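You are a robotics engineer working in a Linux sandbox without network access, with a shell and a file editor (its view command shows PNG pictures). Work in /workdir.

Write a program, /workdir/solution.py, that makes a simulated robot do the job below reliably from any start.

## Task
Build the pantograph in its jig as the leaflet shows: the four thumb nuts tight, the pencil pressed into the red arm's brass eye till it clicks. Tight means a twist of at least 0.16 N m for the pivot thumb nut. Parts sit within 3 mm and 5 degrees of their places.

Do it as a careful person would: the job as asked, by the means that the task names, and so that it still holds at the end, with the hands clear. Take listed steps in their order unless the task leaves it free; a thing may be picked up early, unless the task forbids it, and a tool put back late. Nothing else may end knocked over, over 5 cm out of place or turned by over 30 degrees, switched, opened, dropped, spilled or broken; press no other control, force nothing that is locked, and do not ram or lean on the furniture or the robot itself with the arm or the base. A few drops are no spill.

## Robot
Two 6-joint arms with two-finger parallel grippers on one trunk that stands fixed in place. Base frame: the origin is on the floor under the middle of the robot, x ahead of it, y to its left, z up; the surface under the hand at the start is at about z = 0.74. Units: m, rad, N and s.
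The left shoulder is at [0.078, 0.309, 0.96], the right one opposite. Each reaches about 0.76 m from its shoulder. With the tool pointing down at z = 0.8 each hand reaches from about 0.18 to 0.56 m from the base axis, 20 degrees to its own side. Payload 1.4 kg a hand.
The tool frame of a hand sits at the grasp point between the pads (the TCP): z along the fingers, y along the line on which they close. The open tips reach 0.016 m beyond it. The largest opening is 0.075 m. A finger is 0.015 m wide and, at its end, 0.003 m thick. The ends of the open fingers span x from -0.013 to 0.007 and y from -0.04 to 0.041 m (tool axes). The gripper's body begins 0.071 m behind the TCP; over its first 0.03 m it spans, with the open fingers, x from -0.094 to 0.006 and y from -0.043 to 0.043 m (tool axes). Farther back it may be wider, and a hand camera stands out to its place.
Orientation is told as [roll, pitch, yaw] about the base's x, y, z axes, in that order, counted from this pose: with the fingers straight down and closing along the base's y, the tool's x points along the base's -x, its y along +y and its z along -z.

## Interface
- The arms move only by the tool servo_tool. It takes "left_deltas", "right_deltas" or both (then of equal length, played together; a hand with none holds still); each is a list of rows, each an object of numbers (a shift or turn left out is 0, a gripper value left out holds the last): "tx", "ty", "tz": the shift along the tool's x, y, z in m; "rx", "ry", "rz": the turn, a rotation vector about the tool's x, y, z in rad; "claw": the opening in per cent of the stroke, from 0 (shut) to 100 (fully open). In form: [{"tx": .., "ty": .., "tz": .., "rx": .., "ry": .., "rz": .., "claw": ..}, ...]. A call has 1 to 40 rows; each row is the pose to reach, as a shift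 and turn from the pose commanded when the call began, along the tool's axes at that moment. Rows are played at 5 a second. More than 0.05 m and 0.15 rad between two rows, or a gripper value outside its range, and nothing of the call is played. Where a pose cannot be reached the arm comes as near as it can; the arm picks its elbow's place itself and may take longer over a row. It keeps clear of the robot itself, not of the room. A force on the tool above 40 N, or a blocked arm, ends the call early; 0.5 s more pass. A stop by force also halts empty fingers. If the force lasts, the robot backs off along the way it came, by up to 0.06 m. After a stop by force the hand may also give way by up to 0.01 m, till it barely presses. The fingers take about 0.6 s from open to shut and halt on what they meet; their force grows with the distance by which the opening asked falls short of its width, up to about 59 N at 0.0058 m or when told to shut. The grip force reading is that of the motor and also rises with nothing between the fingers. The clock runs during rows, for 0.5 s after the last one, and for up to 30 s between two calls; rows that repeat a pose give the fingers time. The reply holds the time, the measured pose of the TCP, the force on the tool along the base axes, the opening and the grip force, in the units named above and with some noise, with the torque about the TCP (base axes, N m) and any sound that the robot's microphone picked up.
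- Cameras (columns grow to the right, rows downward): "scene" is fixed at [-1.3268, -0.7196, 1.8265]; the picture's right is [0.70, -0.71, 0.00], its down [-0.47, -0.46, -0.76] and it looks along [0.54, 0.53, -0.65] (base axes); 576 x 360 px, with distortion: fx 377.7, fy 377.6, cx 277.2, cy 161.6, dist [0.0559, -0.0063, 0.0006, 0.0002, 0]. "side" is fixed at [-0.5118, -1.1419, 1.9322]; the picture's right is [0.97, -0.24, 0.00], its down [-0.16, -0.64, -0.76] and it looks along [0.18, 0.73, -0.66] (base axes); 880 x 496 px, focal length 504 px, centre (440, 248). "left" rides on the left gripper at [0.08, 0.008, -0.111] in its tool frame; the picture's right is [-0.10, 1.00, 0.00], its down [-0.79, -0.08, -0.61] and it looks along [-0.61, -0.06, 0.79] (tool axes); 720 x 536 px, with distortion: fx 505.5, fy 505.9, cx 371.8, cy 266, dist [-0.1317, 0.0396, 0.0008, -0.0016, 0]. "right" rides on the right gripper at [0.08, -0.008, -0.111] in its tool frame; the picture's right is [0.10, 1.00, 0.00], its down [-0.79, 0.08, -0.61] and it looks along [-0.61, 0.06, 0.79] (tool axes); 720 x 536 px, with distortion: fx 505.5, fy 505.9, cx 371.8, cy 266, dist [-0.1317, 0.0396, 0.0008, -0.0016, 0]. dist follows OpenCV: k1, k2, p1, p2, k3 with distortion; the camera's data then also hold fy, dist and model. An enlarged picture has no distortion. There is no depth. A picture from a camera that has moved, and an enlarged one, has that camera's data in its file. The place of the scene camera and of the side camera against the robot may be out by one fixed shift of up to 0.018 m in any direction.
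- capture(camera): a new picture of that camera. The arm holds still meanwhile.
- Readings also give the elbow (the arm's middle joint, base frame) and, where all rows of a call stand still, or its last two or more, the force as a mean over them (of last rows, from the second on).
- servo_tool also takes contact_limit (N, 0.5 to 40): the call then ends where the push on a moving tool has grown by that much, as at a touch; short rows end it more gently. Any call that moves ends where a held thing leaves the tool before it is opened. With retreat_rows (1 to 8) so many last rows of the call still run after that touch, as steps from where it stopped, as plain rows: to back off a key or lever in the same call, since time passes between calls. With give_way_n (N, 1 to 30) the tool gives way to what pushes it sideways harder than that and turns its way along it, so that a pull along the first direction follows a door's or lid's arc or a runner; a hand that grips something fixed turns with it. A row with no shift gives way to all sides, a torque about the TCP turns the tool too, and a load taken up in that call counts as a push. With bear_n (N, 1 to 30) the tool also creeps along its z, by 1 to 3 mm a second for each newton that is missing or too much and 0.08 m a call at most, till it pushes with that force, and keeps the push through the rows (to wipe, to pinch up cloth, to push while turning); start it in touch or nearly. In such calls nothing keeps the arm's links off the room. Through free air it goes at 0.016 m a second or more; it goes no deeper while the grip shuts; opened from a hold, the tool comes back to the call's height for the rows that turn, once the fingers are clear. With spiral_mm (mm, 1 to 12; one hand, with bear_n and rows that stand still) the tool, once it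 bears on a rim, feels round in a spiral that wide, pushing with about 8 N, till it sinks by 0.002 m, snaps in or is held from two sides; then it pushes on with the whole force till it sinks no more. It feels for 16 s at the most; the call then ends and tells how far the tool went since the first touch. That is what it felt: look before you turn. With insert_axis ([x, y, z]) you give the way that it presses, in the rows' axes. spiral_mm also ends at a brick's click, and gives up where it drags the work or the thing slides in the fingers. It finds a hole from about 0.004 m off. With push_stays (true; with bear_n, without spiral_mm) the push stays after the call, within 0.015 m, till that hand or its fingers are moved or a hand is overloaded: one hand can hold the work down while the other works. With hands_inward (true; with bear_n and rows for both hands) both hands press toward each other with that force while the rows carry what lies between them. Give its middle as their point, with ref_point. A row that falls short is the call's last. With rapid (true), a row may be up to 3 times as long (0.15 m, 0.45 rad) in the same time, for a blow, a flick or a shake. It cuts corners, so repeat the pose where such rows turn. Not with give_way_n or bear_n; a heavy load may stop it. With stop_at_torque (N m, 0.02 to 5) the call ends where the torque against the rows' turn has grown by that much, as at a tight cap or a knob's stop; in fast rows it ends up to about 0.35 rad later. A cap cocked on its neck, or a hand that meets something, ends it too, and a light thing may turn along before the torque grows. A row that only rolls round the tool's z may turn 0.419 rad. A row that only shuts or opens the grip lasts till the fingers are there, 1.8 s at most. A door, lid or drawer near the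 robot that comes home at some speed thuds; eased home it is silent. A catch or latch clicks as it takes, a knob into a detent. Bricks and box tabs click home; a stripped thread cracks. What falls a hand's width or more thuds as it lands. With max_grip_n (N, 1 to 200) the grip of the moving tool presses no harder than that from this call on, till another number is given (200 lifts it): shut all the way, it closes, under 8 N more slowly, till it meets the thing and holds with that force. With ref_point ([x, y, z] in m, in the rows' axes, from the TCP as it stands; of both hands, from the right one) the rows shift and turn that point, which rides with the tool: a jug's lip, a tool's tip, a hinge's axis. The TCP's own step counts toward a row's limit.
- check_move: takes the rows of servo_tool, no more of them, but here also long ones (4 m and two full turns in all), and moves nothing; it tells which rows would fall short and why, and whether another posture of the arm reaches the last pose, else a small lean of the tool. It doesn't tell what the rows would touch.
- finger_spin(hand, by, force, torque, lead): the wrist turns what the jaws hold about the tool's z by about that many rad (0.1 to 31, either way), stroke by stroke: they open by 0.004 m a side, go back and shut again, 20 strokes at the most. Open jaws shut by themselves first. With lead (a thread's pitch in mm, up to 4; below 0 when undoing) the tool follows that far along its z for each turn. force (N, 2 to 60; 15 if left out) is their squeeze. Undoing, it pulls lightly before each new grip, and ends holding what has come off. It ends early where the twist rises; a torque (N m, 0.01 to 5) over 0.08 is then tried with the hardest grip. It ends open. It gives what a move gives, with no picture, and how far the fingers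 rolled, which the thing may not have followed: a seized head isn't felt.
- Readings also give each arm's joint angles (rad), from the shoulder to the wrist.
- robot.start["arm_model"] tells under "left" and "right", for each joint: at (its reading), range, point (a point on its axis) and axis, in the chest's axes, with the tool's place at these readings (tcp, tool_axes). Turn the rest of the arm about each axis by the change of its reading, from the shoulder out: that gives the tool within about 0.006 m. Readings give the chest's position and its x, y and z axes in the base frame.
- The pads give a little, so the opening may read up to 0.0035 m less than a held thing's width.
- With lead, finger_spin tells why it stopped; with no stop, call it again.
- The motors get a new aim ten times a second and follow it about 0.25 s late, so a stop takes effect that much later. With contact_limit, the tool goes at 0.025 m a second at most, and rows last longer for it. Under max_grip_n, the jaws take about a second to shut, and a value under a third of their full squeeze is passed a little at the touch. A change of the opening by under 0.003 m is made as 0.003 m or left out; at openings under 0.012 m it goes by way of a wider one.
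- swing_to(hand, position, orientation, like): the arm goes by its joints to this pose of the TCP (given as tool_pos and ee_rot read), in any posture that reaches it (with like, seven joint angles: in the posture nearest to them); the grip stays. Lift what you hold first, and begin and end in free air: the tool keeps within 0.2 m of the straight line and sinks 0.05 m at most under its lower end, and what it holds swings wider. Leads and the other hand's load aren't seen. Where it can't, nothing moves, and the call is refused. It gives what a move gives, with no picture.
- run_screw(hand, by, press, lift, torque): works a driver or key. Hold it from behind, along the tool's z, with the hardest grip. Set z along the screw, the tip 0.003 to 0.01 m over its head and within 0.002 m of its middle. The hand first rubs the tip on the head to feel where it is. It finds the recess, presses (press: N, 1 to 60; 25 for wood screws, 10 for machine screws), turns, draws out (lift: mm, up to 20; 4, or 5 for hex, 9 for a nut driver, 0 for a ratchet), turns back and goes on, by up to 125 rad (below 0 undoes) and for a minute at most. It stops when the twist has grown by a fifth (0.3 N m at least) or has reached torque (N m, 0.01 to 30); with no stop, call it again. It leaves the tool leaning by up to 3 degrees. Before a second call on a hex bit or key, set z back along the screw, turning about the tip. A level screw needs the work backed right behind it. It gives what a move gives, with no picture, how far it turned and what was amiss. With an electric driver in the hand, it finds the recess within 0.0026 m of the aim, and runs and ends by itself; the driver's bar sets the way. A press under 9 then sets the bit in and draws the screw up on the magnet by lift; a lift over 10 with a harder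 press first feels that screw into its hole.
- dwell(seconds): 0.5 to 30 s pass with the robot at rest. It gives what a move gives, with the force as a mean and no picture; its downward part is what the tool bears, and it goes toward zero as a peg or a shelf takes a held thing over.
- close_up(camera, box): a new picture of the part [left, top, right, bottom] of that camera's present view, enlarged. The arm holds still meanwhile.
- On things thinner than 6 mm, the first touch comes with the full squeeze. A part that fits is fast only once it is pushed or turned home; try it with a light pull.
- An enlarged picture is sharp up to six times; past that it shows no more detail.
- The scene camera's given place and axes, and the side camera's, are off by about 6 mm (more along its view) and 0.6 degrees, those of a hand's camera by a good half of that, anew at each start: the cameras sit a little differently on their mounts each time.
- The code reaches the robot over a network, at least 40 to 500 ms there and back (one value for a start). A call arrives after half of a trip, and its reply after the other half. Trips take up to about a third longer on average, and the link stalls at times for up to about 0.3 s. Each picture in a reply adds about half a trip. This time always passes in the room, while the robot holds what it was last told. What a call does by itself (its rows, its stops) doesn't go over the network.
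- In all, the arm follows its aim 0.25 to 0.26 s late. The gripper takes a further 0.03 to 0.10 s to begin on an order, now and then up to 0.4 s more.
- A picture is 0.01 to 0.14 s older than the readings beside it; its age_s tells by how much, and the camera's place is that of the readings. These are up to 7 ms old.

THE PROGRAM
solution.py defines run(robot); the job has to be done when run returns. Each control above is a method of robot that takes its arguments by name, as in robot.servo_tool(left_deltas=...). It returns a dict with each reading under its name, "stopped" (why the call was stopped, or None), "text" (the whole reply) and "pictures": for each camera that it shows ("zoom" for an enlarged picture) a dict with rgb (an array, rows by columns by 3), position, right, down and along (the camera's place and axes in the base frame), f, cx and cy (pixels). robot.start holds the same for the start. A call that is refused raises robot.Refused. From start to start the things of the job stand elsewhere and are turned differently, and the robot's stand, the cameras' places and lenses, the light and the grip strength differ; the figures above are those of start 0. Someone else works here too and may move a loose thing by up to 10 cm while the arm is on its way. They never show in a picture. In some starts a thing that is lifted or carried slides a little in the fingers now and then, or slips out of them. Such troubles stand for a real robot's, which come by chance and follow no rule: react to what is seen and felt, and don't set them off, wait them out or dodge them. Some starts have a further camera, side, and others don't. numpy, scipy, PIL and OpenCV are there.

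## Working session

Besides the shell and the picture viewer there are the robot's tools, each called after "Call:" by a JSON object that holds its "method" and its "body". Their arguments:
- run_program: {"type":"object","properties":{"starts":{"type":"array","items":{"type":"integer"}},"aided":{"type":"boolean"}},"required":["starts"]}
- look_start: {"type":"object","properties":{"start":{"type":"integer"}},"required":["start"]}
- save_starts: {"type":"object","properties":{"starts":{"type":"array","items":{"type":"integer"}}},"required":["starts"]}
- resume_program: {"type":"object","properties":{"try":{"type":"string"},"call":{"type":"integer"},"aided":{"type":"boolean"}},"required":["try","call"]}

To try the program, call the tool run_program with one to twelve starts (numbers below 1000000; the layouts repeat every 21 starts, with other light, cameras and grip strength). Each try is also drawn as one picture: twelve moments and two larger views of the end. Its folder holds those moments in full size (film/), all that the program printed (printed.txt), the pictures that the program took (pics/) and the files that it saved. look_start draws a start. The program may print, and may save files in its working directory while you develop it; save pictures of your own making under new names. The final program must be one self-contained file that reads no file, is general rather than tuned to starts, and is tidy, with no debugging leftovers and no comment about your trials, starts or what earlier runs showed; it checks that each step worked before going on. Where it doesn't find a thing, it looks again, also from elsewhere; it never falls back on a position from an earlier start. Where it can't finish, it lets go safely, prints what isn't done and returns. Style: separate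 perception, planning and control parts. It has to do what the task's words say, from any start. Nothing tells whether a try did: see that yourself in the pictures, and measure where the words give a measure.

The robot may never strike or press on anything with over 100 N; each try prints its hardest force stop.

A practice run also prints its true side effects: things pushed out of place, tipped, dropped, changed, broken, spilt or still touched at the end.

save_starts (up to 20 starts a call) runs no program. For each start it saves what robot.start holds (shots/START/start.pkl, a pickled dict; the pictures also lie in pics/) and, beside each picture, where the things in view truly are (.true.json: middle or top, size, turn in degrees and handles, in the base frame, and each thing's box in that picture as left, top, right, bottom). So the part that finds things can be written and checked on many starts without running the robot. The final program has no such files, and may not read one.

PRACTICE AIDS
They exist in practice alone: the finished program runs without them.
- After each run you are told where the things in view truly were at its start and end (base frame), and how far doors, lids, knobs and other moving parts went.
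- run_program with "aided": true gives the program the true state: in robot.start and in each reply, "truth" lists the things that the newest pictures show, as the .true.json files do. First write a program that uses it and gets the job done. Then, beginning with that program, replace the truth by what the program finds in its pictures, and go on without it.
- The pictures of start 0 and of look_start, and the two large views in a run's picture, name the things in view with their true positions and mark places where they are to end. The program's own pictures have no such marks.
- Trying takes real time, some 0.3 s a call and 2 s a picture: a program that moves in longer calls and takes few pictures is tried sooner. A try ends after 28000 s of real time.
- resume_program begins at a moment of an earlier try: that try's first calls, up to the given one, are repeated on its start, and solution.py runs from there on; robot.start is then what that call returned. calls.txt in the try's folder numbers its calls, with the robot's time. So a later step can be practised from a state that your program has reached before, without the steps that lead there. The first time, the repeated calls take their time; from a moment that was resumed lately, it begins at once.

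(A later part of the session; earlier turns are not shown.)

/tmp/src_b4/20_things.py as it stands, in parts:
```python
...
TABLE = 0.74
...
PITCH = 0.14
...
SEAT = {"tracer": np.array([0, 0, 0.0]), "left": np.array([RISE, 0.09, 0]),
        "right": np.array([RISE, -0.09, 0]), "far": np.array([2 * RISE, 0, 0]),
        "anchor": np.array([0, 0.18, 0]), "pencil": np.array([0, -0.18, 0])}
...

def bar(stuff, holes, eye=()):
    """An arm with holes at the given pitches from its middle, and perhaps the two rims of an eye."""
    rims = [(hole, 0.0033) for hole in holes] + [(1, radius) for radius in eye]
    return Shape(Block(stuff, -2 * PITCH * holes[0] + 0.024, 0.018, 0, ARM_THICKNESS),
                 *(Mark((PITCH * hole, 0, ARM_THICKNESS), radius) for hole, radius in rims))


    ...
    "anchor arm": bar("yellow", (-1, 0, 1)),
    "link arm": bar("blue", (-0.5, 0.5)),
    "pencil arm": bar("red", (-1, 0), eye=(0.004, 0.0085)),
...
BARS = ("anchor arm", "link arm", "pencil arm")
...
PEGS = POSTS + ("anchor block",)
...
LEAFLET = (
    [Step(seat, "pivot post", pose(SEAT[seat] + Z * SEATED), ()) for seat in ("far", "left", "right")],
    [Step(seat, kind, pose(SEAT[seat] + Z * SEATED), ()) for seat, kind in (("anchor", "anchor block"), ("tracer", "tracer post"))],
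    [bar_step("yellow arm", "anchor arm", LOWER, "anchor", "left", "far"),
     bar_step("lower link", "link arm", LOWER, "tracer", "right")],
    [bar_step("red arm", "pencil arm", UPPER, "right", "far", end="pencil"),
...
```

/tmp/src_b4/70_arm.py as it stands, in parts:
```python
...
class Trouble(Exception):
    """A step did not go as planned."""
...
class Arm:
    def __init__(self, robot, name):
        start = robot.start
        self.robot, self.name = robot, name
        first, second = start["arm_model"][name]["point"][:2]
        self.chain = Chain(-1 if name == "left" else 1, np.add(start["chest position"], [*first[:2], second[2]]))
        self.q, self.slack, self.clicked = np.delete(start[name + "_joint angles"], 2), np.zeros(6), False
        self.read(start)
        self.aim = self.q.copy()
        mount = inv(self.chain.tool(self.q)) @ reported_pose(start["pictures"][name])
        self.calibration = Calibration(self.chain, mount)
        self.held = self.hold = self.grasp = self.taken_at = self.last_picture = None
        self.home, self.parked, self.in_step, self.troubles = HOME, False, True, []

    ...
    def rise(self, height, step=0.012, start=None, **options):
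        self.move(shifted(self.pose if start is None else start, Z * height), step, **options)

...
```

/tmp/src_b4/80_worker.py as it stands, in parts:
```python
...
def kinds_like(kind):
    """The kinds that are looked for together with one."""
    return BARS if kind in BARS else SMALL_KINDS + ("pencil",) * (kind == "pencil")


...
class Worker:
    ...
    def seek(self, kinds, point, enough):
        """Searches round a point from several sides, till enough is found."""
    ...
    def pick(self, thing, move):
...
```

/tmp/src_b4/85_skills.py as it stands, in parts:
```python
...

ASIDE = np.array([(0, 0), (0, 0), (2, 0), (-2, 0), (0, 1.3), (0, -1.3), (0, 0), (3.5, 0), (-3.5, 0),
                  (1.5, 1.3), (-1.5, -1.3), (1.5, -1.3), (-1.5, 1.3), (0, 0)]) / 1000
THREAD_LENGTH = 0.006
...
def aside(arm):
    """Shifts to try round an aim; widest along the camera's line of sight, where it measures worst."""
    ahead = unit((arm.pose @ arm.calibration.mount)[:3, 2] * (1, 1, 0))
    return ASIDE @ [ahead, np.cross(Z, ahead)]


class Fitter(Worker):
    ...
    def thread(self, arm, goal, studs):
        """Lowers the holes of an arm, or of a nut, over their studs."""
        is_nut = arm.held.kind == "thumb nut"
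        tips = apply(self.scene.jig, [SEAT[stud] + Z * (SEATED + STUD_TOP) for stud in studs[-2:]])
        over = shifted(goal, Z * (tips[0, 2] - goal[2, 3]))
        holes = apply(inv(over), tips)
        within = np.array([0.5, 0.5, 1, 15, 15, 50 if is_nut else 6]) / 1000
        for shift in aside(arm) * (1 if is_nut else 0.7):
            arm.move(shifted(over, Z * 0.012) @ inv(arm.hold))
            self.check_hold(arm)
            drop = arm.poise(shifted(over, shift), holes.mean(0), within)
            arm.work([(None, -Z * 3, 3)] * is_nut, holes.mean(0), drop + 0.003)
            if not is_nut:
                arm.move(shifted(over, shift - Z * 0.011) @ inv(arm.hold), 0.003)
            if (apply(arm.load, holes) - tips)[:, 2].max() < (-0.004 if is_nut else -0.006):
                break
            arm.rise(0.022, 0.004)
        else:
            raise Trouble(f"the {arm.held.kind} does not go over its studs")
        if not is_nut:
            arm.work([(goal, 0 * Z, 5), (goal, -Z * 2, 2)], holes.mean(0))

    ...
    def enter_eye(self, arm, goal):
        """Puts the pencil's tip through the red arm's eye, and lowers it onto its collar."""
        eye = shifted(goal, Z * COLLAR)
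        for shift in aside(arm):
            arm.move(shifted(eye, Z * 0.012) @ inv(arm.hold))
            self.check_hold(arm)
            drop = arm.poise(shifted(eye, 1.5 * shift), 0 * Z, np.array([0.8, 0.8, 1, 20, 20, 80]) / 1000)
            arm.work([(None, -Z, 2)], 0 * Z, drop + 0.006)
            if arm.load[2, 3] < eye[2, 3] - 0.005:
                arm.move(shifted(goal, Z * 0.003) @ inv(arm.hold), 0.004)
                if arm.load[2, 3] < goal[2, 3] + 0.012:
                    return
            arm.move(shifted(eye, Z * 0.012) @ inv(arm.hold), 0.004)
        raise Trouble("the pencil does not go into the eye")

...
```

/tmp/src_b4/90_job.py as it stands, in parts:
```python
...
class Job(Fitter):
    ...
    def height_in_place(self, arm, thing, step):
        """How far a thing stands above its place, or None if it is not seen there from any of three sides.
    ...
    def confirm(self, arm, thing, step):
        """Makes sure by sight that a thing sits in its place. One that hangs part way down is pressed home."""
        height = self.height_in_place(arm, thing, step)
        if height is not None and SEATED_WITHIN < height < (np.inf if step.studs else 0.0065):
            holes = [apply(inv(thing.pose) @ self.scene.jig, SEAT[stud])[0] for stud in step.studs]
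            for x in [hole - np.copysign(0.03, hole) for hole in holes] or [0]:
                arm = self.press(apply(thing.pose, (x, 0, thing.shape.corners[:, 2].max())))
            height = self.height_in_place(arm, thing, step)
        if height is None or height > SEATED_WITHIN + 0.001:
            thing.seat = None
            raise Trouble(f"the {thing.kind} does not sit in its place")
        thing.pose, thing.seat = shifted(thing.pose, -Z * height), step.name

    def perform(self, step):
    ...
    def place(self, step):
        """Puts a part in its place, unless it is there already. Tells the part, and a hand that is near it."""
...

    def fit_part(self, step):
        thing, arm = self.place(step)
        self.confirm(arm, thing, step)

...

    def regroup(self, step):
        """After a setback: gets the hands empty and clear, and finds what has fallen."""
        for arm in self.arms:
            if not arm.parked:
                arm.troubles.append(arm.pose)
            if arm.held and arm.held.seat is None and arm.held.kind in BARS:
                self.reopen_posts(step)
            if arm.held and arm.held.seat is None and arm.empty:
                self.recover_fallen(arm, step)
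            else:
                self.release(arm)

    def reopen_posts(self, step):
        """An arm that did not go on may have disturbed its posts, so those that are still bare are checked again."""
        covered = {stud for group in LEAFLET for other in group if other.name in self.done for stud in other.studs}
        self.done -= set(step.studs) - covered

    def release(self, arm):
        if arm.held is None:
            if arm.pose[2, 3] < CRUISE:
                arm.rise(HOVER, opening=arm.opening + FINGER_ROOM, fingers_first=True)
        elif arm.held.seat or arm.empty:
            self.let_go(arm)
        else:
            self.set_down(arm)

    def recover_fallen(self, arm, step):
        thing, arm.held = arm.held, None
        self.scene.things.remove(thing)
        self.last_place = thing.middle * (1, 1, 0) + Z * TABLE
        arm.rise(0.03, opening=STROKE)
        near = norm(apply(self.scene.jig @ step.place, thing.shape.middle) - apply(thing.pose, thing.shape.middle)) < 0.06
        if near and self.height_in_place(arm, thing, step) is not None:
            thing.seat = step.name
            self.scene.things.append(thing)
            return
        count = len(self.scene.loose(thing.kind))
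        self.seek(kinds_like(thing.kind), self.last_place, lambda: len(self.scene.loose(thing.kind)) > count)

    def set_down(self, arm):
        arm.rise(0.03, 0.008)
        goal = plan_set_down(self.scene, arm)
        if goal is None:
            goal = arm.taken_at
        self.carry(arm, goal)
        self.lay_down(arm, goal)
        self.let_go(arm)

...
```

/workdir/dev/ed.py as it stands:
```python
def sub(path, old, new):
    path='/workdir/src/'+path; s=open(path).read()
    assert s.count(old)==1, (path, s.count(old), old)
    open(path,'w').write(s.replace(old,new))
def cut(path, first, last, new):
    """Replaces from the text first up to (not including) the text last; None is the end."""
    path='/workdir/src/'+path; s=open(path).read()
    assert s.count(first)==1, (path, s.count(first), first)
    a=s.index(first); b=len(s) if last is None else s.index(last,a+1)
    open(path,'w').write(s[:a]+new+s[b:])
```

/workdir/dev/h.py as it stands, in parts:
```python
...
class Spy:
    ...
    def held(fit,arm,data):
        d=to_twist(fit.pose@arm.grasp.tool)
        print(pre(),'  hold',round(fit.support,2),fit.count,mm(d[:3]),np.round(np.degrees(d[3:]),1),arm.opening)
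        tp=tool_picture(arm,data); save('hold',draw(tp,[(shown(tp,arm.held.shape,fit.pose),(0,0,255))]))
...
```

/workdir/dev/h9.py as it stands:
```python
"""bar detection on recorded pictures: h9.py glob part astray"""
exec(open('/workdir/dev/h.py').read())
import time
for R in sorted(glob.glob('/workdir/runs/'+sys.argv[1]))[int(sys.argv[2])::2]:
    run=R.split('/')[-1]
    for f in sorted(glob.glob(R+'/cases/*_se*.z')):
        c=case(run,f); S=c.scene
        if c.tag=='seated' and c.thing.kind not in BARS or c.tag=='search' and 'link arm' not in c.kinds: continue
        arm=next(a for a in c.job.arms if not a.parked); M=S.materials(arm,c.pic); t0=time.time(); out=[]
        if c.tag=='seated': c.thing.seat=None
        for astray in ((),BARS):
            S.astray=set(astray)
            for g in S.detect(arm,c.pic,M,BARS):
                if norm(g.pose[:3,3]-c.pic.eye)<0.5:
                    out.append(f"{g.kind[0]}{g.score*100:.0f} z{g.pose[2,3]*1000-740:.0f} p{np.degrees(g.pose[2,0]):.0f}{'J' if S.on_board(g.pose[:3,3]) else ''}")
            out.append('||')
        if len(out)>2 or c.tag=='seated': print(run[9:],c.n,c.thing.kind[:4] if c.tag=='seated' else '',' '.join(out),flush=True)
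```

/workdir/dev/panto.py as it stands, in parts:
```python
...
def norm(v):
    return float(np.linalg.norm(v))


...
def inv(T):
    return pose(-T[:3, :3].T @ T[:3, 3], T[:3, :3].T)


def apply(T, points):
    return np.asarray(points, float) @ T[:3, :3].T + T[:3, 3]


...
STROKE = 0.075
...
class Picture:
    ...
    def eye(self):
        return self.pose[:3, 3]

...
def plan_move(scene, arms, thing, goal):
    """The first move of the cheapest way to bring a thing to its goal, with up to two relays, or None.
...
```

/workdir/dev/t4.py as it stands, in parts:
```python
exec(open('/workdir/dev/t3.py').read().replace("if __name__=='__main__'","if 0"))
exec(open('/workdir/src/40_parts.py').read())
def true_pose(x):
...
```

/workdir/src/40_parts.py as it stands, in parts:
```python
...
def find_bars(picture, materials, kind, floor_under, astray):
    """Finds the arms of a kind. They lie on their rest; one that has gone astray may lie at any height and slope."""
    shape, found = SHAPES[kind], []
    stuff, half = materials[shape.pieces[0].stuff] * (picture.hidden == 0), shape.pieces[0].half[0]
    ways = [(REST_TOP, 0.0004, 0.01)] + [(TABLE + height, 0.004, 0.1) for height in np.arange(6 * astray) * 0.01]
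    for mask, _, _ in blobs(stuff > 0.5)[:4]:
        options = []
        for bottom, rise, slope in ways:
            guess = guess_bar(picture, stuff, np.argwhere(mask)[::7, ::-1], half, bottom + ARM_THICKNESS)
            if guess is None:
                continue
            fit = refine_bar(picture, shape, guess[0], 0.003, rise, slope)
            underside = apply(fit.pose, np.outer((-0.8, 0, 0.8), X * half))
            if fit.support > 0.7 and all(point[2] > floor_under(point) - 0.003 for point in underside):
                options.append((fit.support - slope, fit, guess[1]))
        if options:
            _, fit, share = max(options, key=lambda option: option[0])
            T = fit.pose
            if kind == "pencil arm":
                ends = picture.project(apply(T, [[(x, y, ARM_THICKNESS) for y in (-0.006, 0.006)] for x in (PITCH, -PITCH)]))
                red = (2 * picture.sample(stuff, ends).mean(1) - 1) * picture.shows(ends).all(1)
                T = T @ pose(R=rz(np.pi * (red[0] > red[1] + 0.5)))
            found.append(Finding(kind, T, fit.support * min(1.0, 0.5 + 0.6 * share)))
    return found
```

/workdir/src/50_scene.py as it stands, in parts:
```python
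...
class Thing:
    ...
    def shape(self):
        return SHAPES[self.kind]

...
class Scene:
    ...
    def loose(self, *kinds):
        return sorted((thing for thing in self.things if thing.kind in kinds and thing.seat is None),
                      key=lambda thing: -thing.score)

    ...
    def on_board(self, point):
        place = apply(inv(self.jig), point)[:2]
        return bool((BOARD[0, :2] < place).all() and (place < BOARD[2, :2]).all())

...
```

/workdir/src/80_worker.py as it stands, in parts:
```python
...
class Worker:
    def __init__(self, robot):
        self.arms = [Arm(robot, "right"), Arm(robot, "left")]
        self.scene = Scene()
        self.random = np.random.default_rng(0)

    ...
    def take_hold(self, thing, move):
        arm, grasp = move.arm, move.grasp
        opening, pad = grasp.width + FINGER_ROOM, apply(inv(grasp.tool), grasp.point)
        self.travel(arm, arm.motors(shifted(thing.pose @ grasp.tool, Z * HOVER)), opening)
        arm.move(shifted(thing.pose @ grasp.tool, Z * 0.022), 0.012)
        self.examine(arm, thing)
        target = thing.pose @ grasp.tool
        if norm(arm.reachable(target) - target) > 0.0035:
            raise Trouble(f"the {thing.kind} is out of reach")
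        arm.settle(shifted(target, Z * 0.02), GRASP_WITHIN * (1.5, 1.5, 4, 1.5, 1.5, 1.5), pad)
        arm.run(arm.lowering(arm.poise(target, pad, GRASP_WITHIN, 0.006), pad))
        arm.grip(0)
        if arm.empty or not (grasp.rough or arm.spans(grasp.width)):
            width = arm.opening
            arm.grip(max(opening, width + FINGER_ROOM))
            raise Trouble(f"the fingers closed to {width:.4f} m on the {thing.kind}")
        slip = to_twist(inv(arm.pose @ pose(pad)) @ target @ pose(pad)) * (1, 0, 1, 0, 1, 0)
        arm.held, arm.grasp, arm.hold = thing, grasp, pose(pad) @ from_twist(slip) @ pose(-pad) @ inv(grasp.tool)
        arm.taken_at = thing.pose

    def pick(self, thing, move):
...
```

```bash
cd /workdir; cat > /tmp/e6.py <<'EOF'
import sys; sys.path.insert(0,'/workdir/dev')
from ed import *
sub('20_things.py','''def bar(stuff, holes, eye=()):
    """An arm with holes at the given pitches from its middle, and perhaps the two rims of an eye."""''','''def bar(stuff, holes, eye=(), shrink=0.0):
    """An arm with holes at the given pitches from its middle, and perhaps the two rims of an eye. A dark one looks smaller."""''')
sub('20_things.py','-2 * PITCH * holes[0] + 0.024, 0.018, 0,','-2 * PITCH * holes[0] + 0.024 - 2 * shrink, 0.018 - shrink, 0,')
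sub('20_things.py','bar("blue", (-0.5, 0.5))','bar("blue", (-0.5, 0.5), shrink=0.0002)')
sub('40_parts.py','if fit.support > 0.7 and all(point','if fit.support - slope > 0.6 and all(point')
sub('85_skills.py','''ASIDE = np.array([(0, 0), (0, 0), (2, 0), (-2, 0), (0, 1.3), (0, -1.3), (0, 0), (3.5, 0), (-3.5, 0),
                  (1.5, 1.3), (-1.5, -1.3), (1.5, -1.3), (-1.5, 1.3), (0, 0)]) / 1000''','''ASIDE = np.array([(0, 0), (0, 0), (1.8, 0), (-1.8, 0), (0, 1.5), (0, -1.5), (3.5, 0), (-3.5, 0),
                  (1.8, 1.7), (-1.8, -1.7), (1.8, -1.7), (-1.8, 1.7), (5, 0), (-5, 0)]) / 1000''')
sub('85_skills.py','for shift in aside(arm) * (1 if is_nut else 0.7):','for shift in aside(arm):')
sub('70_arm.py','self.held = self.hold = self.grasp = self.taken_at = self.last_picture = None','self.held = self.hold = self.grasp = self.last_picture = None')
sub('80_worker.py','''        arm.taken_at = thing.pose
''','''        if thing.kind not in self.origins or not self.scene.on_board(thing.middle):
            self.origins[thing.kind.removesuffix(" in stand")] = thing.pose
''')
sub('80_worker.py','''        self.scene = Scene()
''','''        self.scene, self.origins = Scene(), {}
''')
sub('90_job.py','goal = arm.taken_at','goal = self.origins[arm.held.kind]')
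sub('90_job.py','''    def fit_part(self, step):
        thing''','''    def clear_socket(self, step):
        """Takes away an arm that has come to lie over a peg's place."""
        for bar in self.scene.loose(*BARS):
            over = abs(apply(inv(bar.pose) @ self.scene.jig, SEAT[step.name])[:2]) < bar.shape.pieces[0].half[:2] + 0.016
            move = over.all() and plan_move(self.scene, self.arms, bar, bar.pose)
            if move:
                self.pick(bar, move)
                self.set_down(move.arm)

    def fit_part(self, step):
        if step.kind in PEGS:
            self.clear_socket(step)
        thing''')
cut('90_job.py','    def regroup(self','    def release(self','''    def regroup(self, step):
        """After a setback: gets the hands empty and clear, and finds what has fallen."""
        if step.kind in BARS:
            self.scene.astray.add(step.kind)
            self.reopen_posts(step)
        for arm in self.arms:
            if not arm.parked:
                arm.troubles.append(arm.pose)
            if arm.held and arm.held.seat is None and arm.empty:
                self.recover_fallen(arm, step)
            else:
                self.release(arm)

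    def reopen_posts(self, step):
        """An arm that did not go on may have disturbed its posts, so those that are still bare are checked again."""
        covered = {stud for group in LEAFLET for other in group if other.name in self.done for stud in other.studs}
        self.done -= set(step.studs) - covered

    def find_anew(self, thing):
        """Forgets where a thing was, and searches for it round there."""
        self.scene.things.remove(thing)
        self.scene.astray.add(thing.kind)
        self.last_place, count = thing.middle * (1, 1, 0) + Z * TABLE, len(self.scene.loose(thing.kind))
        self.seek(kinds_like(thing.kind), self.last_place, lambda: len(self.scene.loose(thing.kind)) > count)

''')
cut('90_job.py','    def recover_fallen(self','    def set_down(self','''    def recover_fallen(self, arm, step):
        """Finds what has slipped out of a hand. Over its place, it may have fallen into it."""
        thing, arm.held = arm.held, None
        arm.rise(0.03, opening=STROKE)
        near = thing.kind == step.kind and norm(apply(self.scene.jig @ step.place - thing.pose, thing.shape.middle)) < 0.06
        if near and self.height_in_place(arm, thing, step) is not None:
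            thing.seat = step.name
        else:
            self.find_anew(thing)

''')
sub('90_job.py','''            thing.seat = None
            raise Trouble(f"the {thing.kind} does not sit in its place")''','''            thing.seat = None
            if thing.kind in BARS:
                self.find_anew(thing)
            raise Trouble(f"the {thing.kind} does not sit in its place")''')
EOF
python /tmp/e6.py; python dev/build.py; grep -n taken_at src/*.py dev/h.py; (python dev/h9.py '047_start3[3-7]' 0 > /tmp/a0.txt & python dev/h9.py '047_start3[3-7]' 1 > /tmp/a1.txt; wait); cat /tmp/a0.txt /tmp/a1.txt | cut -c1-160 | head -48
```

```text
33 31  a72 z16 p0 l85 z16 p0 l62 z16 p-0 p77 z16 p0 || a72 z16 p0 l85 z16 p0 l87 z10 p-3 p77 z16 p0 ||
33 49  a56 z16 p0 l89 z16 p-0 || a56 z16 p0 l89 z16 p-0 l76 z19 p-5 ||
33 67  a71 z16 p-0 l92 z16 p-0 l80 z16 p0 p79 z16 p0 || a71 z16 p-0 l92 z16 p-0 l80 z16 p0 p79 z16 p0 ||
33 284  a75 z16 p0 l79 z16 p0 l68 z16 p-0 p69 z16 p-0 || a75 z16 p0 l79 z16 p0 l91 z14 p-5 p69 z16 p-0 ||
33 327 anch || a61 z39 p1J ||
33 346 anch || ||
33 348  l79 z16 p1 p74 z16 p0 || l79 z16 p1 p74 z16 p0 ||
33 387 link || l82 z30 p2J ||
33 389  l86 z16 p0 p74 z16 p0 || l86 z16 p0 p74 z16 p0 ||
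33 408  || p93 z19 p-0J ||
33 429 penc l51 z16 p-0 || ||
33 433  l79 z16 p1 || l79 z16 p1 ||
33 574  l82 z16 p1 || l82 z16 p1 ||
33 601 link || l92 z40 p0J ||
35 31  a95 z16 p-0 l96 z16 p0 l95 z16 p-0 || a95 z16 p-0 l96 z16 p0 l95 z16 p-0 p99 z17 p0 ||
35 49  a92 z16 p-0 l94 z16 p0 l96 z16 p0 p98 z16 p0 || a92 z16 p-0 l94 z16 p0 l96 z16 p0 p98 z16 p0 ||
35 262  l89 z16 p0 l72 z16 p-1 p97 z16 p0 || l89 z16 p0 l85 z13 p-3 p97 z16 p0 ||
35 281 anch || a71 z39 p0J ||
35 283  l93 z16 p0 l86 z16 p0 p94 z16 p-0 || l93 z16 p0 l86 z16 p0 p94 z16 p-0 ||
35 307 link || l89 z33 p1J ||
35 309  l83 z16 p-0 p100 z16 p-0 || l83 z16 p-0 p100 z16 p-0 ||
35 332 penc || ||
35 334  l95 z16 p0 || l95 z16 p0 ||
35 372 link || ||
37 31  a72 z16 p-0 l75 z16 p-0 l70 z16 p-0 p90 z16 p-0 || a72 z16 p-0 l75 z16 p-0 l70 z16 p-0 p90 z16 p-0 ||
37 49  l77 z16 p1 l62 z16 p-0 || l77 z16 p1 l62 z16 p-0 ||
37 51  a44 z16 p-0 || a44 z16 p-0 ||
37 67  a75 z16 p-1 l71 z16 p0 || a75 z16 p-1 l71 z16 p0 ||
37 300  a74 z16 p0 l83 z16 p0 l69 z16 p0 || a84 z13 p-0 l83 z16 p0 l92 z5 p-2 ||
37 330 anch || ||
37 332  l80 z16 p1 l66 z16 p-0 p85 z16 p-0 || l80 z16 p1 l66 z16 p-0 p85 z16 p-0 ||
37 357 link || ||
37 359  l73 z16 p0 p91 z16 p-0 || l73 z16 p0 p91 z16 p-0 ||
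37 415 penc || ||
37 417  l76 z16 p0 || l76 z16 p0 ||
37 437 link || l95 z37 p1J ||
34 31  l64 z16 p0 l89 z16 p-0 p89 z16 p-0 || l78 z14 p-1 l89 z16 p-0 p89 z16 p-0 ||
34 33  a73 z16 p-0 || a73 z16 p-0 ||
34 41  || a72 z49 p1J ||
34 49  a100 z16 p0 l83 z16 p-0 p86 z16 p-0 || a100 z16 p0 l83 z16 p-0 l61 z8 p-0 p86 z16 p-0 ||
34 51  a76 z16 p0 || a76 z16 p0 ||
34 67  l90 z16 p0 l75 z16 p0 || l90 z16 p0 l75 z16 p0 p86 z17 p0 ||
34 430  a98 z16 p0 l75 z16 p0 l80 z16 p-0 p88 z16 p0 || a98 z16 p0 l91 z7 p-3 l80 z16 p-0 p88 z16 p0 ||
34 442  l71 z16 p0 l62 z16 p0 l61 z16 p0 p96 z16 p0 || a82 z19 p-0J l81 z9 p-2 l69 z7 p-3 l61 z16 p0 p96 z16 p0 ||
34 444  l92 z16 p-0 p92 z16 p0 || a88 z25 p1J l92 z16 p-0 l51 z19 p1 p92 z16 p0 ||
34 465 anch || a64 z37 p-0J ||
34 467  l93 z16 p0 l89 z16 p0 p86 z16 p-0 || l93 z16 p0 l89 z16 p0 p86 z16 p-0 ||
34 606  l93 z16 p0 l83 z16 p0 p90 z16 p0 || l93 z16 p0 l83 z16 p0 p90 z16 p0 ||
```

```bash
cd /workdir; cat solution.py; ls; ls dev runs | head -150; wc -l src/*.py
```

```text
exec(open('/workdir/dev/h.py').read())
def run(robot): play(robot, until='tracer', most=4)
dev
dump.py
m1.png
m2.png
m3.png
mont.py
pics
rot.py
runs
shots
solution.py
src
start0
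dev:
an1.py
an2.py
an3.py
b1.py
b2.py
base0.py
body.pkl
build.py
c1.py
c2.py
c3.py
c4.py
c5.py
cal1.pkl
cal1.py
cal2.py
cal3.py
cal4.py
cal5.py
cov.py
d1.py
d2.py
d3.py
dbg.py
dims.py
ed.py
f1.py
f2.py
f3.py
f4.py
feas.py
fix
geo.py
h.py
h1.py
h2.py
h3.py
h4.py
h5.py
h6.py
h7.py
h8.py
h9.py
j1.py
j2.py
j3.py
jig1.pkl
jigfit0.py
jigfit1.py
k0.py
k1.py
k2.py
k3.py
k4.py
k5.py
k6.py
kin0.py
lay.py
lg.py
lg2.py
lib.py
m1.py
mo.py
mp.py
n1.py
n2.py
p1.py
p2.py
p3.py
p4.py
p5.py
p6.py
panto.py
pd.py
pl
plugs.py
q1.py
q2.py
replay.py
rp.py
rp2.py
s1.py
stiff.py
survey.pkl
t1.py
t10.py
t11.py
t2.py
t3.py
t4.py
t5.py
t6.py
t7.py
t8.py
t9
t9.py
t9s.py
tk.py
v043
v1.py
world.py
x_nuts.py

runs:
003_start13
004_start2
005_start2
006_start2
007_start2
008_start0
008_start1
008_start10
008_start3
008_start4
008_start5
008_start6
008_start7
008_start8
008_start9
009_start2
009_start3
009_start7
010_start2
010_start8
011_start1
011_start3
012_start1
013_start1
014_start1
015_start1
016_start1
017_start1
018_start1
019_start1
019_start7
020_start1
021_start1
022_start1
023_start1
024_start1
025_start1
026_start1
027_start1
028_start1
029_start1
030_start1
031_start1
032_start1
033_start1
   150 src/10_geometry.py
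   156 src/15_shapes.py
    92 src/20_things.py
   108 src/25_robot.py
   177 src/30_vision.py
    72 src/35_jig.py
   226 src/40_parts.py
    80 src/45_calibration.py
   280 src/50_scene.py
    62 src/60_terrain.py
    87 src/62_grasps.py
   273 src/64_planner.py
   227 src/70_arm.py
   258 src/80_worker.py
   151 src/85_skills.py
   309 src/90_job.py
  2708 total
```

```bash
cd /workdir; cat src/10_geometry.py src/15_shapes.py src/20_things.py
```

```text
import contextlib
import copy
import functools
import itertools
from collections import Counter, namedtuple

import cv2
import numpy as np
from scipy.spatial import ConvexHull
from scipy.spatial.transform import Rotation

# ----------------------------------------------------------------------------
# Geometry. Poses are 4 x 4 matrices, twists are (shift, turn) in a pose's own axes.
# ----------------------------------------------------------------------------

X, Y, Z = np.eye(3)
DOWN = np.diag([-1.0, 1.0, -1.0])


def unit(v):
    v = np.asarray(v, float)
    return v / (np.linalg.norm(v, axis=-1, keepdims=True) + 1e-12)


def norm(v):
    return float(np.linalg.norm(v))


def wrap(angle, period=2 * np.pi):
    return (angle + period / 2) % period - period / 2


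def rot(vector):
    return cv2.Rodrigues(np.asarray(vector, float))[0]


def rotvec(R):
    return Rotation.from_matrix(R).as_rotvec()


def rx(a):
    c, s = np.cos(a), np.sin(a)
    return np.array([[1, 0, 0], [0, c, -s], [0, s, c]])


def ry(a):
    c, s = np.cos(a), np.sin(a)
    return np.array([[c, 0, s], [0, 1, 0], [-s, 0, c]])


def rz(a):
    c, s = np.cos(a), np.sin(a)
    return np.array([[c, -s, 0], [s, c, 0], [0, 0, 1]])


def pose(t=(0, 0, 0), R=None):
    T = np.eye(4)
    T[:3, 3] = t
    if R is not None:
        T[:3, :3] = R
    return T


def inv(T):
    return pose(-T[:3, :3].T @ T[:3, 3], T[:3, :3].T)


def apply(T, points):
    return np.asarray(points, float) @ T[:3, :3].T + T[:3, 3]


def shifted(T, shift):
    return pose(T[:3, 3] + shift, T[:3, :3])


def turned(T, vector, about):
    """T turned by a rotation vector about a point, both in the outer frame."""
    R = rot(vector)
    return pose(about + R @ (T[:3, 3] - about), R @ T[:3, :3])


def between(start, end, share):
    turn = rotvec(end[:3, :3] @ start[:3, :3].T)
    return pose(start[:3, 3] + (end - start)[:3, 3] * share, rot(turn * share) @ start[:3, :3])


def from_twist(twist):
    return pose(twist[:3], rot(twist[3:]))


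def to_twist(T):
    return np.r_[T[:3, 3], rotvec(T[:3, :3])]


def adjoint(T):
    """Carries twists from T's own axes to the outer frame."""
    R = T[:3, :3]
    return np.block([[R, np.cross(T[:3, 3], R.T).T], [np.zeros((3, 3)), R]])


def spread(shift, turn):
    """Covariance of a twist from its standard deviations."""
    return np.diag(np.r_[np.ones(3) * shift, np.ones(3) * turn] ** 2)


def heading(v):
    return float(np.arctan2(v[1], v[0]))


def level(angle):
    return np.array([np.cos(angle), np.sin(angle), 0.0])


def angle_between(a, b):
    return float(np.arccos(np.clip(unit(a) @ unit(b), -1, 1)))


def box_corners(low, high):
    return np.array(list(itertools.product(*zip(low, high))), float)


class Solid:
    """A convex body, as its corners and its faces: inside, normals @ point < offsets."""

    def __init__(self, corners):
        self.corners = np.array(corners, float)
        planes = np.unique(np.round(ConvexHull(self.corners).equations, 7), axis=0)
        self.normals, self.offsets = planes[:, :3], -planes[:, 3]
        self.middle = self.corners.mean(0)
        self.radius = np.linalg.norm(self.corners - self.middle, axis=1).max()

    def at(self, T):
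        other = object.__new__(Solid)
        other.corners, other.middle, other.radius = apply(T, self.corners), apply(T, self.middle), self.radius
        other.normals = self.normals @ T[:3, :3].T
        other.offsets = self.offsets + other.normals @ T[:3, 3]
        return other

    def distance(self, points):
        """How far points lie outside at least; negative inside."""
        return (points @ self.normals.T - self.offsets).max(-1)

    def hides(self, points, eye, grow=0.0):
        """Whether the body lies between each point and the eye."""
        room = self.offsets + grow - points @ self.normals.T
        rate = (eye - points) @ self.normals.T
        share = room / np.where(abs(rate) < 1e-12, 1e-12, rate)
        enter = np.where(rate <= -1e-12, share, 0).max(-1)
        leave = np.where(rate > -1e-12, share, 1).min(-1)
        return enter < leave
# ----------------------------------------------------------------------------
# Shapes, and the edges that they show to an eye
# ----------------------------------------------------------------------------

Edges = namedtuple("Edges", "point tangent inward colour")
ANY, DARK, LIGHT = (0, 0, 0), (-1, -1, -1), (1, 1, 1)


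def join(parts):
    return Edges(*(np.concatenate(column) for column in zip(*parts)))


def some(edges, keep):
    return Edges(*(column[keep] for column in edges))


def moved(edges, T):
    R = T[:3, :3]
    return Edges(apply(T, edges.point), edges.tangent @ R.T, edges.inward @ R.T, edges.colour)


def line_edges(a, b, inward, count, colour=ANY, trim=0.1):
    """Samples of a straight edge. colour is how the inside differs from the outside, if known."""
    a, b = np.array(a, float), np.array(b, float)
    along = np.linspace(trim, 1 - trim, count)[:, None]
    return Edges(a + (b - a) * along, *(np.tile(unit(v), (count, 1)) for v in (b - a, inward, colour)))


def outline_edges(corners, count, colour=ANY, trim=0.15):
    corners = np.array(corners, float)
    middle = corners.mean(0)
    return join([line_edges(a, b, middle - (a + b) / 2, count, colour, trim)
                 for a, b in zip(corners, np.roll(corners, -1, 0))])


def ring_edges(centre, radius, count, colour=ANY):
    a = (np.arange(count) + 0.5) / count * 2 * np.pi
    out = np.c_[np.cos(a), np.sin(a), 0 * a]
    return Edges(centre + radius * out, np.cross(Z, out), -out, np.tile(unit(colour), (count, 1)))


def square(centre, side):
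    return centre + side / 2 * np.array([[-1, -1, 0], [1, -1, 0], [1, 1, 0], [-1, 1, 0]])


class Block:
    """A box about the z axis, with rounded edges."""

    def __init__(self, stuff, length, width, bottom, top, colour=ANY, rounding=0.0, creases=False):
        self.stuff = stuff
        self.centre = Z * (bottom + top) / 2
        self.half = np.array([length, width, top - bottom]) / 2
        self.colour, self.rounding, self.creases = colour, rounding, creases
        self.solid = Solid(box_corners(self.centre - self.half, self.centre + self.half))

    def edges(self, eye):
        core, parts = self.half - self.rounding, []
        for k, a, b in itertools.product(range(3), (-1, 1), (-1, 1)):
            i, j = (k + 1) % 3, (k + 2) % 3
            axis, first, second = np.eye(3)[k], a * np.eye(3)[i], b * np.eye(3)[j]
            middle = self.centre + (first + second) * core
            facing = [(eye - middle) @ side > self.rounding for side in (first, second)]
            if facing[0] != facing[1]:
                out, colour = unit(np.cross(axis, eye - middle)), self.colour
                out *= np.sign(out @ (first + second))
            elif facing[0] and self.creases:
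                out, colour = unit(first + second), ANY
            else:
                continue
            middle = middle + out * self.rounding
            inward = -out if facing[0] != facing[1] else first - second
            count = int(np.clip(core[k] / 0.001, 3, 30))
            parts.append(line_edges(middle - axis * core[k], middle + axis * core[k], inward, count, colour,
                                    min(0.25, 0.0008 / core[k])))
        return join(parts)


class Round:
    """A cylinder or cone about the z axis. ends tells which of its two rims show as edges."""

    def __init__(self, stuff, bottom, top, lower, upper=None, colour=ANY, ends=(True, True), creases=False):
        self.stuff = stuff
        self.rims = ((bottom, lower), (top, lower if upper is None else upper))
        self.colour, self.ends, self.creases = colour, ends, creases
        self.solid = Solid(np.vstack([ring_edges(Z * z, max(r, 1e-4), 12).point for z, r in self.rims]))

    def edges(self, eye):
        (bottom, lower), (top, upper) = self.rims
        slope = (upper - lower) / (top - bottom)
        limit = (lower + slope * (eye[2] - bottom)) / max(norm(eye[:2]), 1e-6)
        parts = [line_edges(X, Y, Z, 0)]
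        if abs(limit) < 1:
            for side in (-1, 1):
                out = level(heading(eye) + side * np.arccos(limit))
                parts.append(line_edges(Z * bottom + out * lower, Z * top + out * upper, -out,
                                        int(np.clip((top - bottom) / 0.0018, 1, 20)), self.colour, 0.15))
        for (z, radius), sign, shown in zip(self.rims, (-1, 1), self.ends):
            if shown:
                ring = ring_edges(Z * z, radius, int(np.clip(radius / 0.0004, 8, 36)), self.colour)
                wall = -ring.inward @ level(heading(eye)) > limit
                if (eye[2] - z) * sign > 0:
                    parts.append(some(ring, ~wall | self.creases))
                else:
                    parts.append(some(ring._replace(inward=ring.inward * 0.1 - sign * Z), wall))
        return join(parts)


class Mark:
    """A round hole or rim in a top face."""
    solid = None

    def __init__(self, centre, radius):
        self.centre = np.array(centre, float)
        self.ring = ring_edges(self.centre, radius, int(np.clip(radius / 0.0003, 14, 36)))

    def edges(self, eye):
        return some(self.ring, np.full(len(self.ring.point), unit(eye - self.centre)[2] > 0.2))


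def skin(solid, spacing):
    """Points all over a body's surface."""
    points = []
    for triangle in solid.corners[ConvexHull(solid.corners).simplices]:
        count = int(np.linalg.norm(triangle - np.roll(triangle, 1, 0), axis=1).max() / spacing * 1.5) + 1
        points += [np.array([i, j, count - i - j]) @ triangle / count for i in range(count + 1) for j in range(count + 1 - i)]
    points = np.vstack([solid.corners, points])
    first = np.unique(np.round(points / spacing), axis=0, return_index=True)[1]
    return points[np.union1d(first, np.arange(len(solid.corners)))]


class Shape:
    """Pieces that make up a thing. Its true edges may lie off theirs by the roughness."""

    def __init__(self, *pieces, roughness=0.0002):
        self.pieces, self.roughness = pieces, roughness
        self.solids = [piece.solid for piece in pieces if piece.solid]
        self.corners = np.vstack([solid.corners for solid in self.solids])
        self.skin = np.vstack([skin(solid, 0.006) for solid in self.solids])
        self.middle = (self.corners.min(0) + self.corners.max(0)) / 2

    def fine_skin(self):
        return np.vstack([skin(solid, 0.002) for solid in self.solids])

    def edges(self, eye):
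        parts = []
        for piece in self.pieces:
            edges = piece.edges(eye)
            for solid in self.solids:
                if solid is not piece.solid:
                    edges = some(edges, ~solid.hides(edges.point, eye, -0.0002))
            parts.append(edges)
        return join(parts)

    def at(self, T):
        return [solid.at(T) for solid in self.solids]
# ----------------------------------------------------------------------------
# The things of the job. The jig's frame lies on its top, in the tracer post's socket.
# A part's frame lies in the middle of its underside.
# ----------------------------------------------------------------------------

TABLE = 0.74
JIG_THICKNESS = 0.02
PITCH = 0.14
RISE = PITCH * np.sin(np.radians(50))
SEAT = {"tracer": np.array([0, 0, 0.0]), "left": np.array([RISE, 0.09, 0]),
        "right": np.array([RISE, -0.09, 0]), "far": np.array([2 * RISE, 0, 0]),
        "anchor": np.array([0, 0.18, 0]), "pencil": np.array([0, -0.18, 0])}
POST_SEATS = ("far", "left", "right", "tracer")
BOARD = np.array([[RISE - 0.135, -0.215, 0], [RISE + 0.135, -0.215, 0],
                  [RISE + 0.135, 0.215, 0], [RISE - 0.135, 0.215, 0]])
SCREWS = np.array([[-0.01475, 0.09, 0], [-0.01475, -0.09, 0], [RISE + 0.12, 0.2, 0], [RISE + 0.12, -0.2, 0]])
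PROP = pose((0.040, -0.146, 0), rz(np.radians(40)))
WORK_AREA = np.array([[-0.2, -0.56], [0.48, 0.54]])
CLUTTER_HEIGHT = 0.22

SHOULDER = 0.030
STUD_TOP = 0.054
ARM_THICKNESS = 0.006
NUT_HEIGHT = 0.014
NUT_WIDTH = 0.026
WHEEL = 0.009
REST_TOP = TABLE + 0.016


def stud(top, chamfer, tip):
    return (Round("steel", SHOULDER, top - chamfer, 0.00275, ends=(False, False)),
            Round("steel", top - chamfer, top, 0.00275, tip, ends=(False, True)))


def bar(stuff, holes, eye=(), shrink=0.0):
    """An arm with holes at the given pitches from its middle, and perhaps the two rims of an eye. A dark one looks smaller."""
    rims = [(hole, 0.0033) for hole in holes] + [(1, radius) for radius in eye]
    return Shape(Block(stuff, -2 * PITCH * holes[0] + 0.024 - 2 * shrink, 0.018 - shrink, 0, ARM_THICKNESS),
                 *(Mark((PITCH * hole, 0, ARM_THICKNESS), radius) for hole, radius in rims))


COLLAR = 0.041
PENCIL = (Round("gold", COLLAR, 0.056, 0.008, creases=True), Round("gold", 0.015, COLLAR, 0.00375, ends=(False, False)),
          Round("gold", 0.056, 0.081, 0.00375, ends=(False, True), creases=True),
          Round("wood", 0, 0.015, 0.0003, 0.00375, creases=True))
SHAPES = {
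    "pivot post": Shape(Block("black", 0.0177, 0.0177, 0.008, SHOULDER, DARK, 0.0008),
                        Round("white", 0.002, 0.008, 0.0042, 0.005, ends=(False, False)),
                        Round("white", 0, 0.002, 0.002, 0.0042, ends=(False, False)), *stud(STUD_TOP, 0.0012, 0.0018)),
    "tracer post": Shape(Block("gold", 0.0177, 0.0177, 0.008, SHOULDER, ANY, 0.0008),
                         Round("steel", 0, 0.008, 0.0001, 0.0042, ends=(False, False)), *stud(STUD_TOP, 0.0012, 0.0018)),
    "anchor block": Shape(Block("teal", 0.032, 0.032, 0, SHOULDER, ANY, 0.0008, creases=True), *stud(0.046, 0.002, 0.0016)),
    "thumb nut": Shape(Round("white", 0.0045, NUT_HEIGHT, 0.0128, ends=(True, False)),
                       Round("white", 0, 0.0045, 0.008, ends=(True, False)),
                       Mark(Z * NUT_HEIGHT, 0.01225), Mark(Z * NUT_HEIGHT, 0.0039), roughness=0.00025),
    "anchor arm": bar("yellow", (-1, 0, 1)),
    "link arm": bar("blue", (-0.5, 0.5), shrink=0.0002),
    "pencil arm": bar("red", (-1, 0), eye=(0.004, 0.0085)),
    "pencil": Shape(*PENCIL),
    "pencil in stand": Shape(*PENCIL, Block("brown", 0.044, 0.044, -0.003, 0.041)),
    "pencil stand": Shape(Block("brown", 0.044, 0.044, -0.003, 0.041)),
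    "post holder": Shape(Block("brown", 0.1, 0.13, 0, 0.018)),
    "board": Shape(Block("wood", 0.27, 0.43, -JIG_THICKNESS, 0)),
    "rail": Shape(Block("brown", 0.016, 0.06, -0.008, 0)),
    "prop": Shape(Block("brown", 0.024, 0.03, 0, 0.02, DARK)),
}
BARS = ("anchor arm", "link arm", "pencil arm")
POSTS = ("pivot post", "tracer post")
PEGS = POSTS + ("anchor block",)


SEATED = -0.016
LOWER, UPPER, TOP = SEATED + SHOULDER + ARM_THICKNESS * np.arange(3)
Step = namedtuple("Step", "name kind place studs")


def bar_step(name, kind, height, *studs, end=None):
    first, last = SEAT[end or studs[0]], SEAT[studs[-1]]
    return Step(name, kind, pose((first + last) / 2 + Z * height, rz(heading(first - last))), studs)


NUT_STEPS = [Step(seat + " nut", "thumb nut", pose(SEAT[seat] + Z * TOP), (seat,)) for seat in POST_SEATS]
LEAFLET = (
    [Step(seat, "pivot post", pose(SEAT[seat] + Z * SEATED), ()) for seat in ("far", "left", "right")],
    [Step(seat, kind, pose(SEAT[seat] + Z * SEATED), ()) for seat, kind in (("anchor", "anchor block"), ("tracer", "tracer post"))],
    [bar_step("yellow arm", "anchor arm", LOWER, "anchor", "left", "far"),
     bar_step("lower link", "link arm", LOWER, "tracer", "right")],
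    [bar_step("red arm", "pencil arm", UPPER, "right", "far", end="pencil"),
     bar_step("upper link", "link arm", UPPER, "tracer", "left")],
    NUT_STEPS,
    [Step("pencil", "pencil", pose(SEAT["pencil"] + Z * (TOP - COLLAR)), ())],
    [Step(step.studs[0] + " joint", "joint", step.place, step.studs) for step in NUT_STEPS])
```

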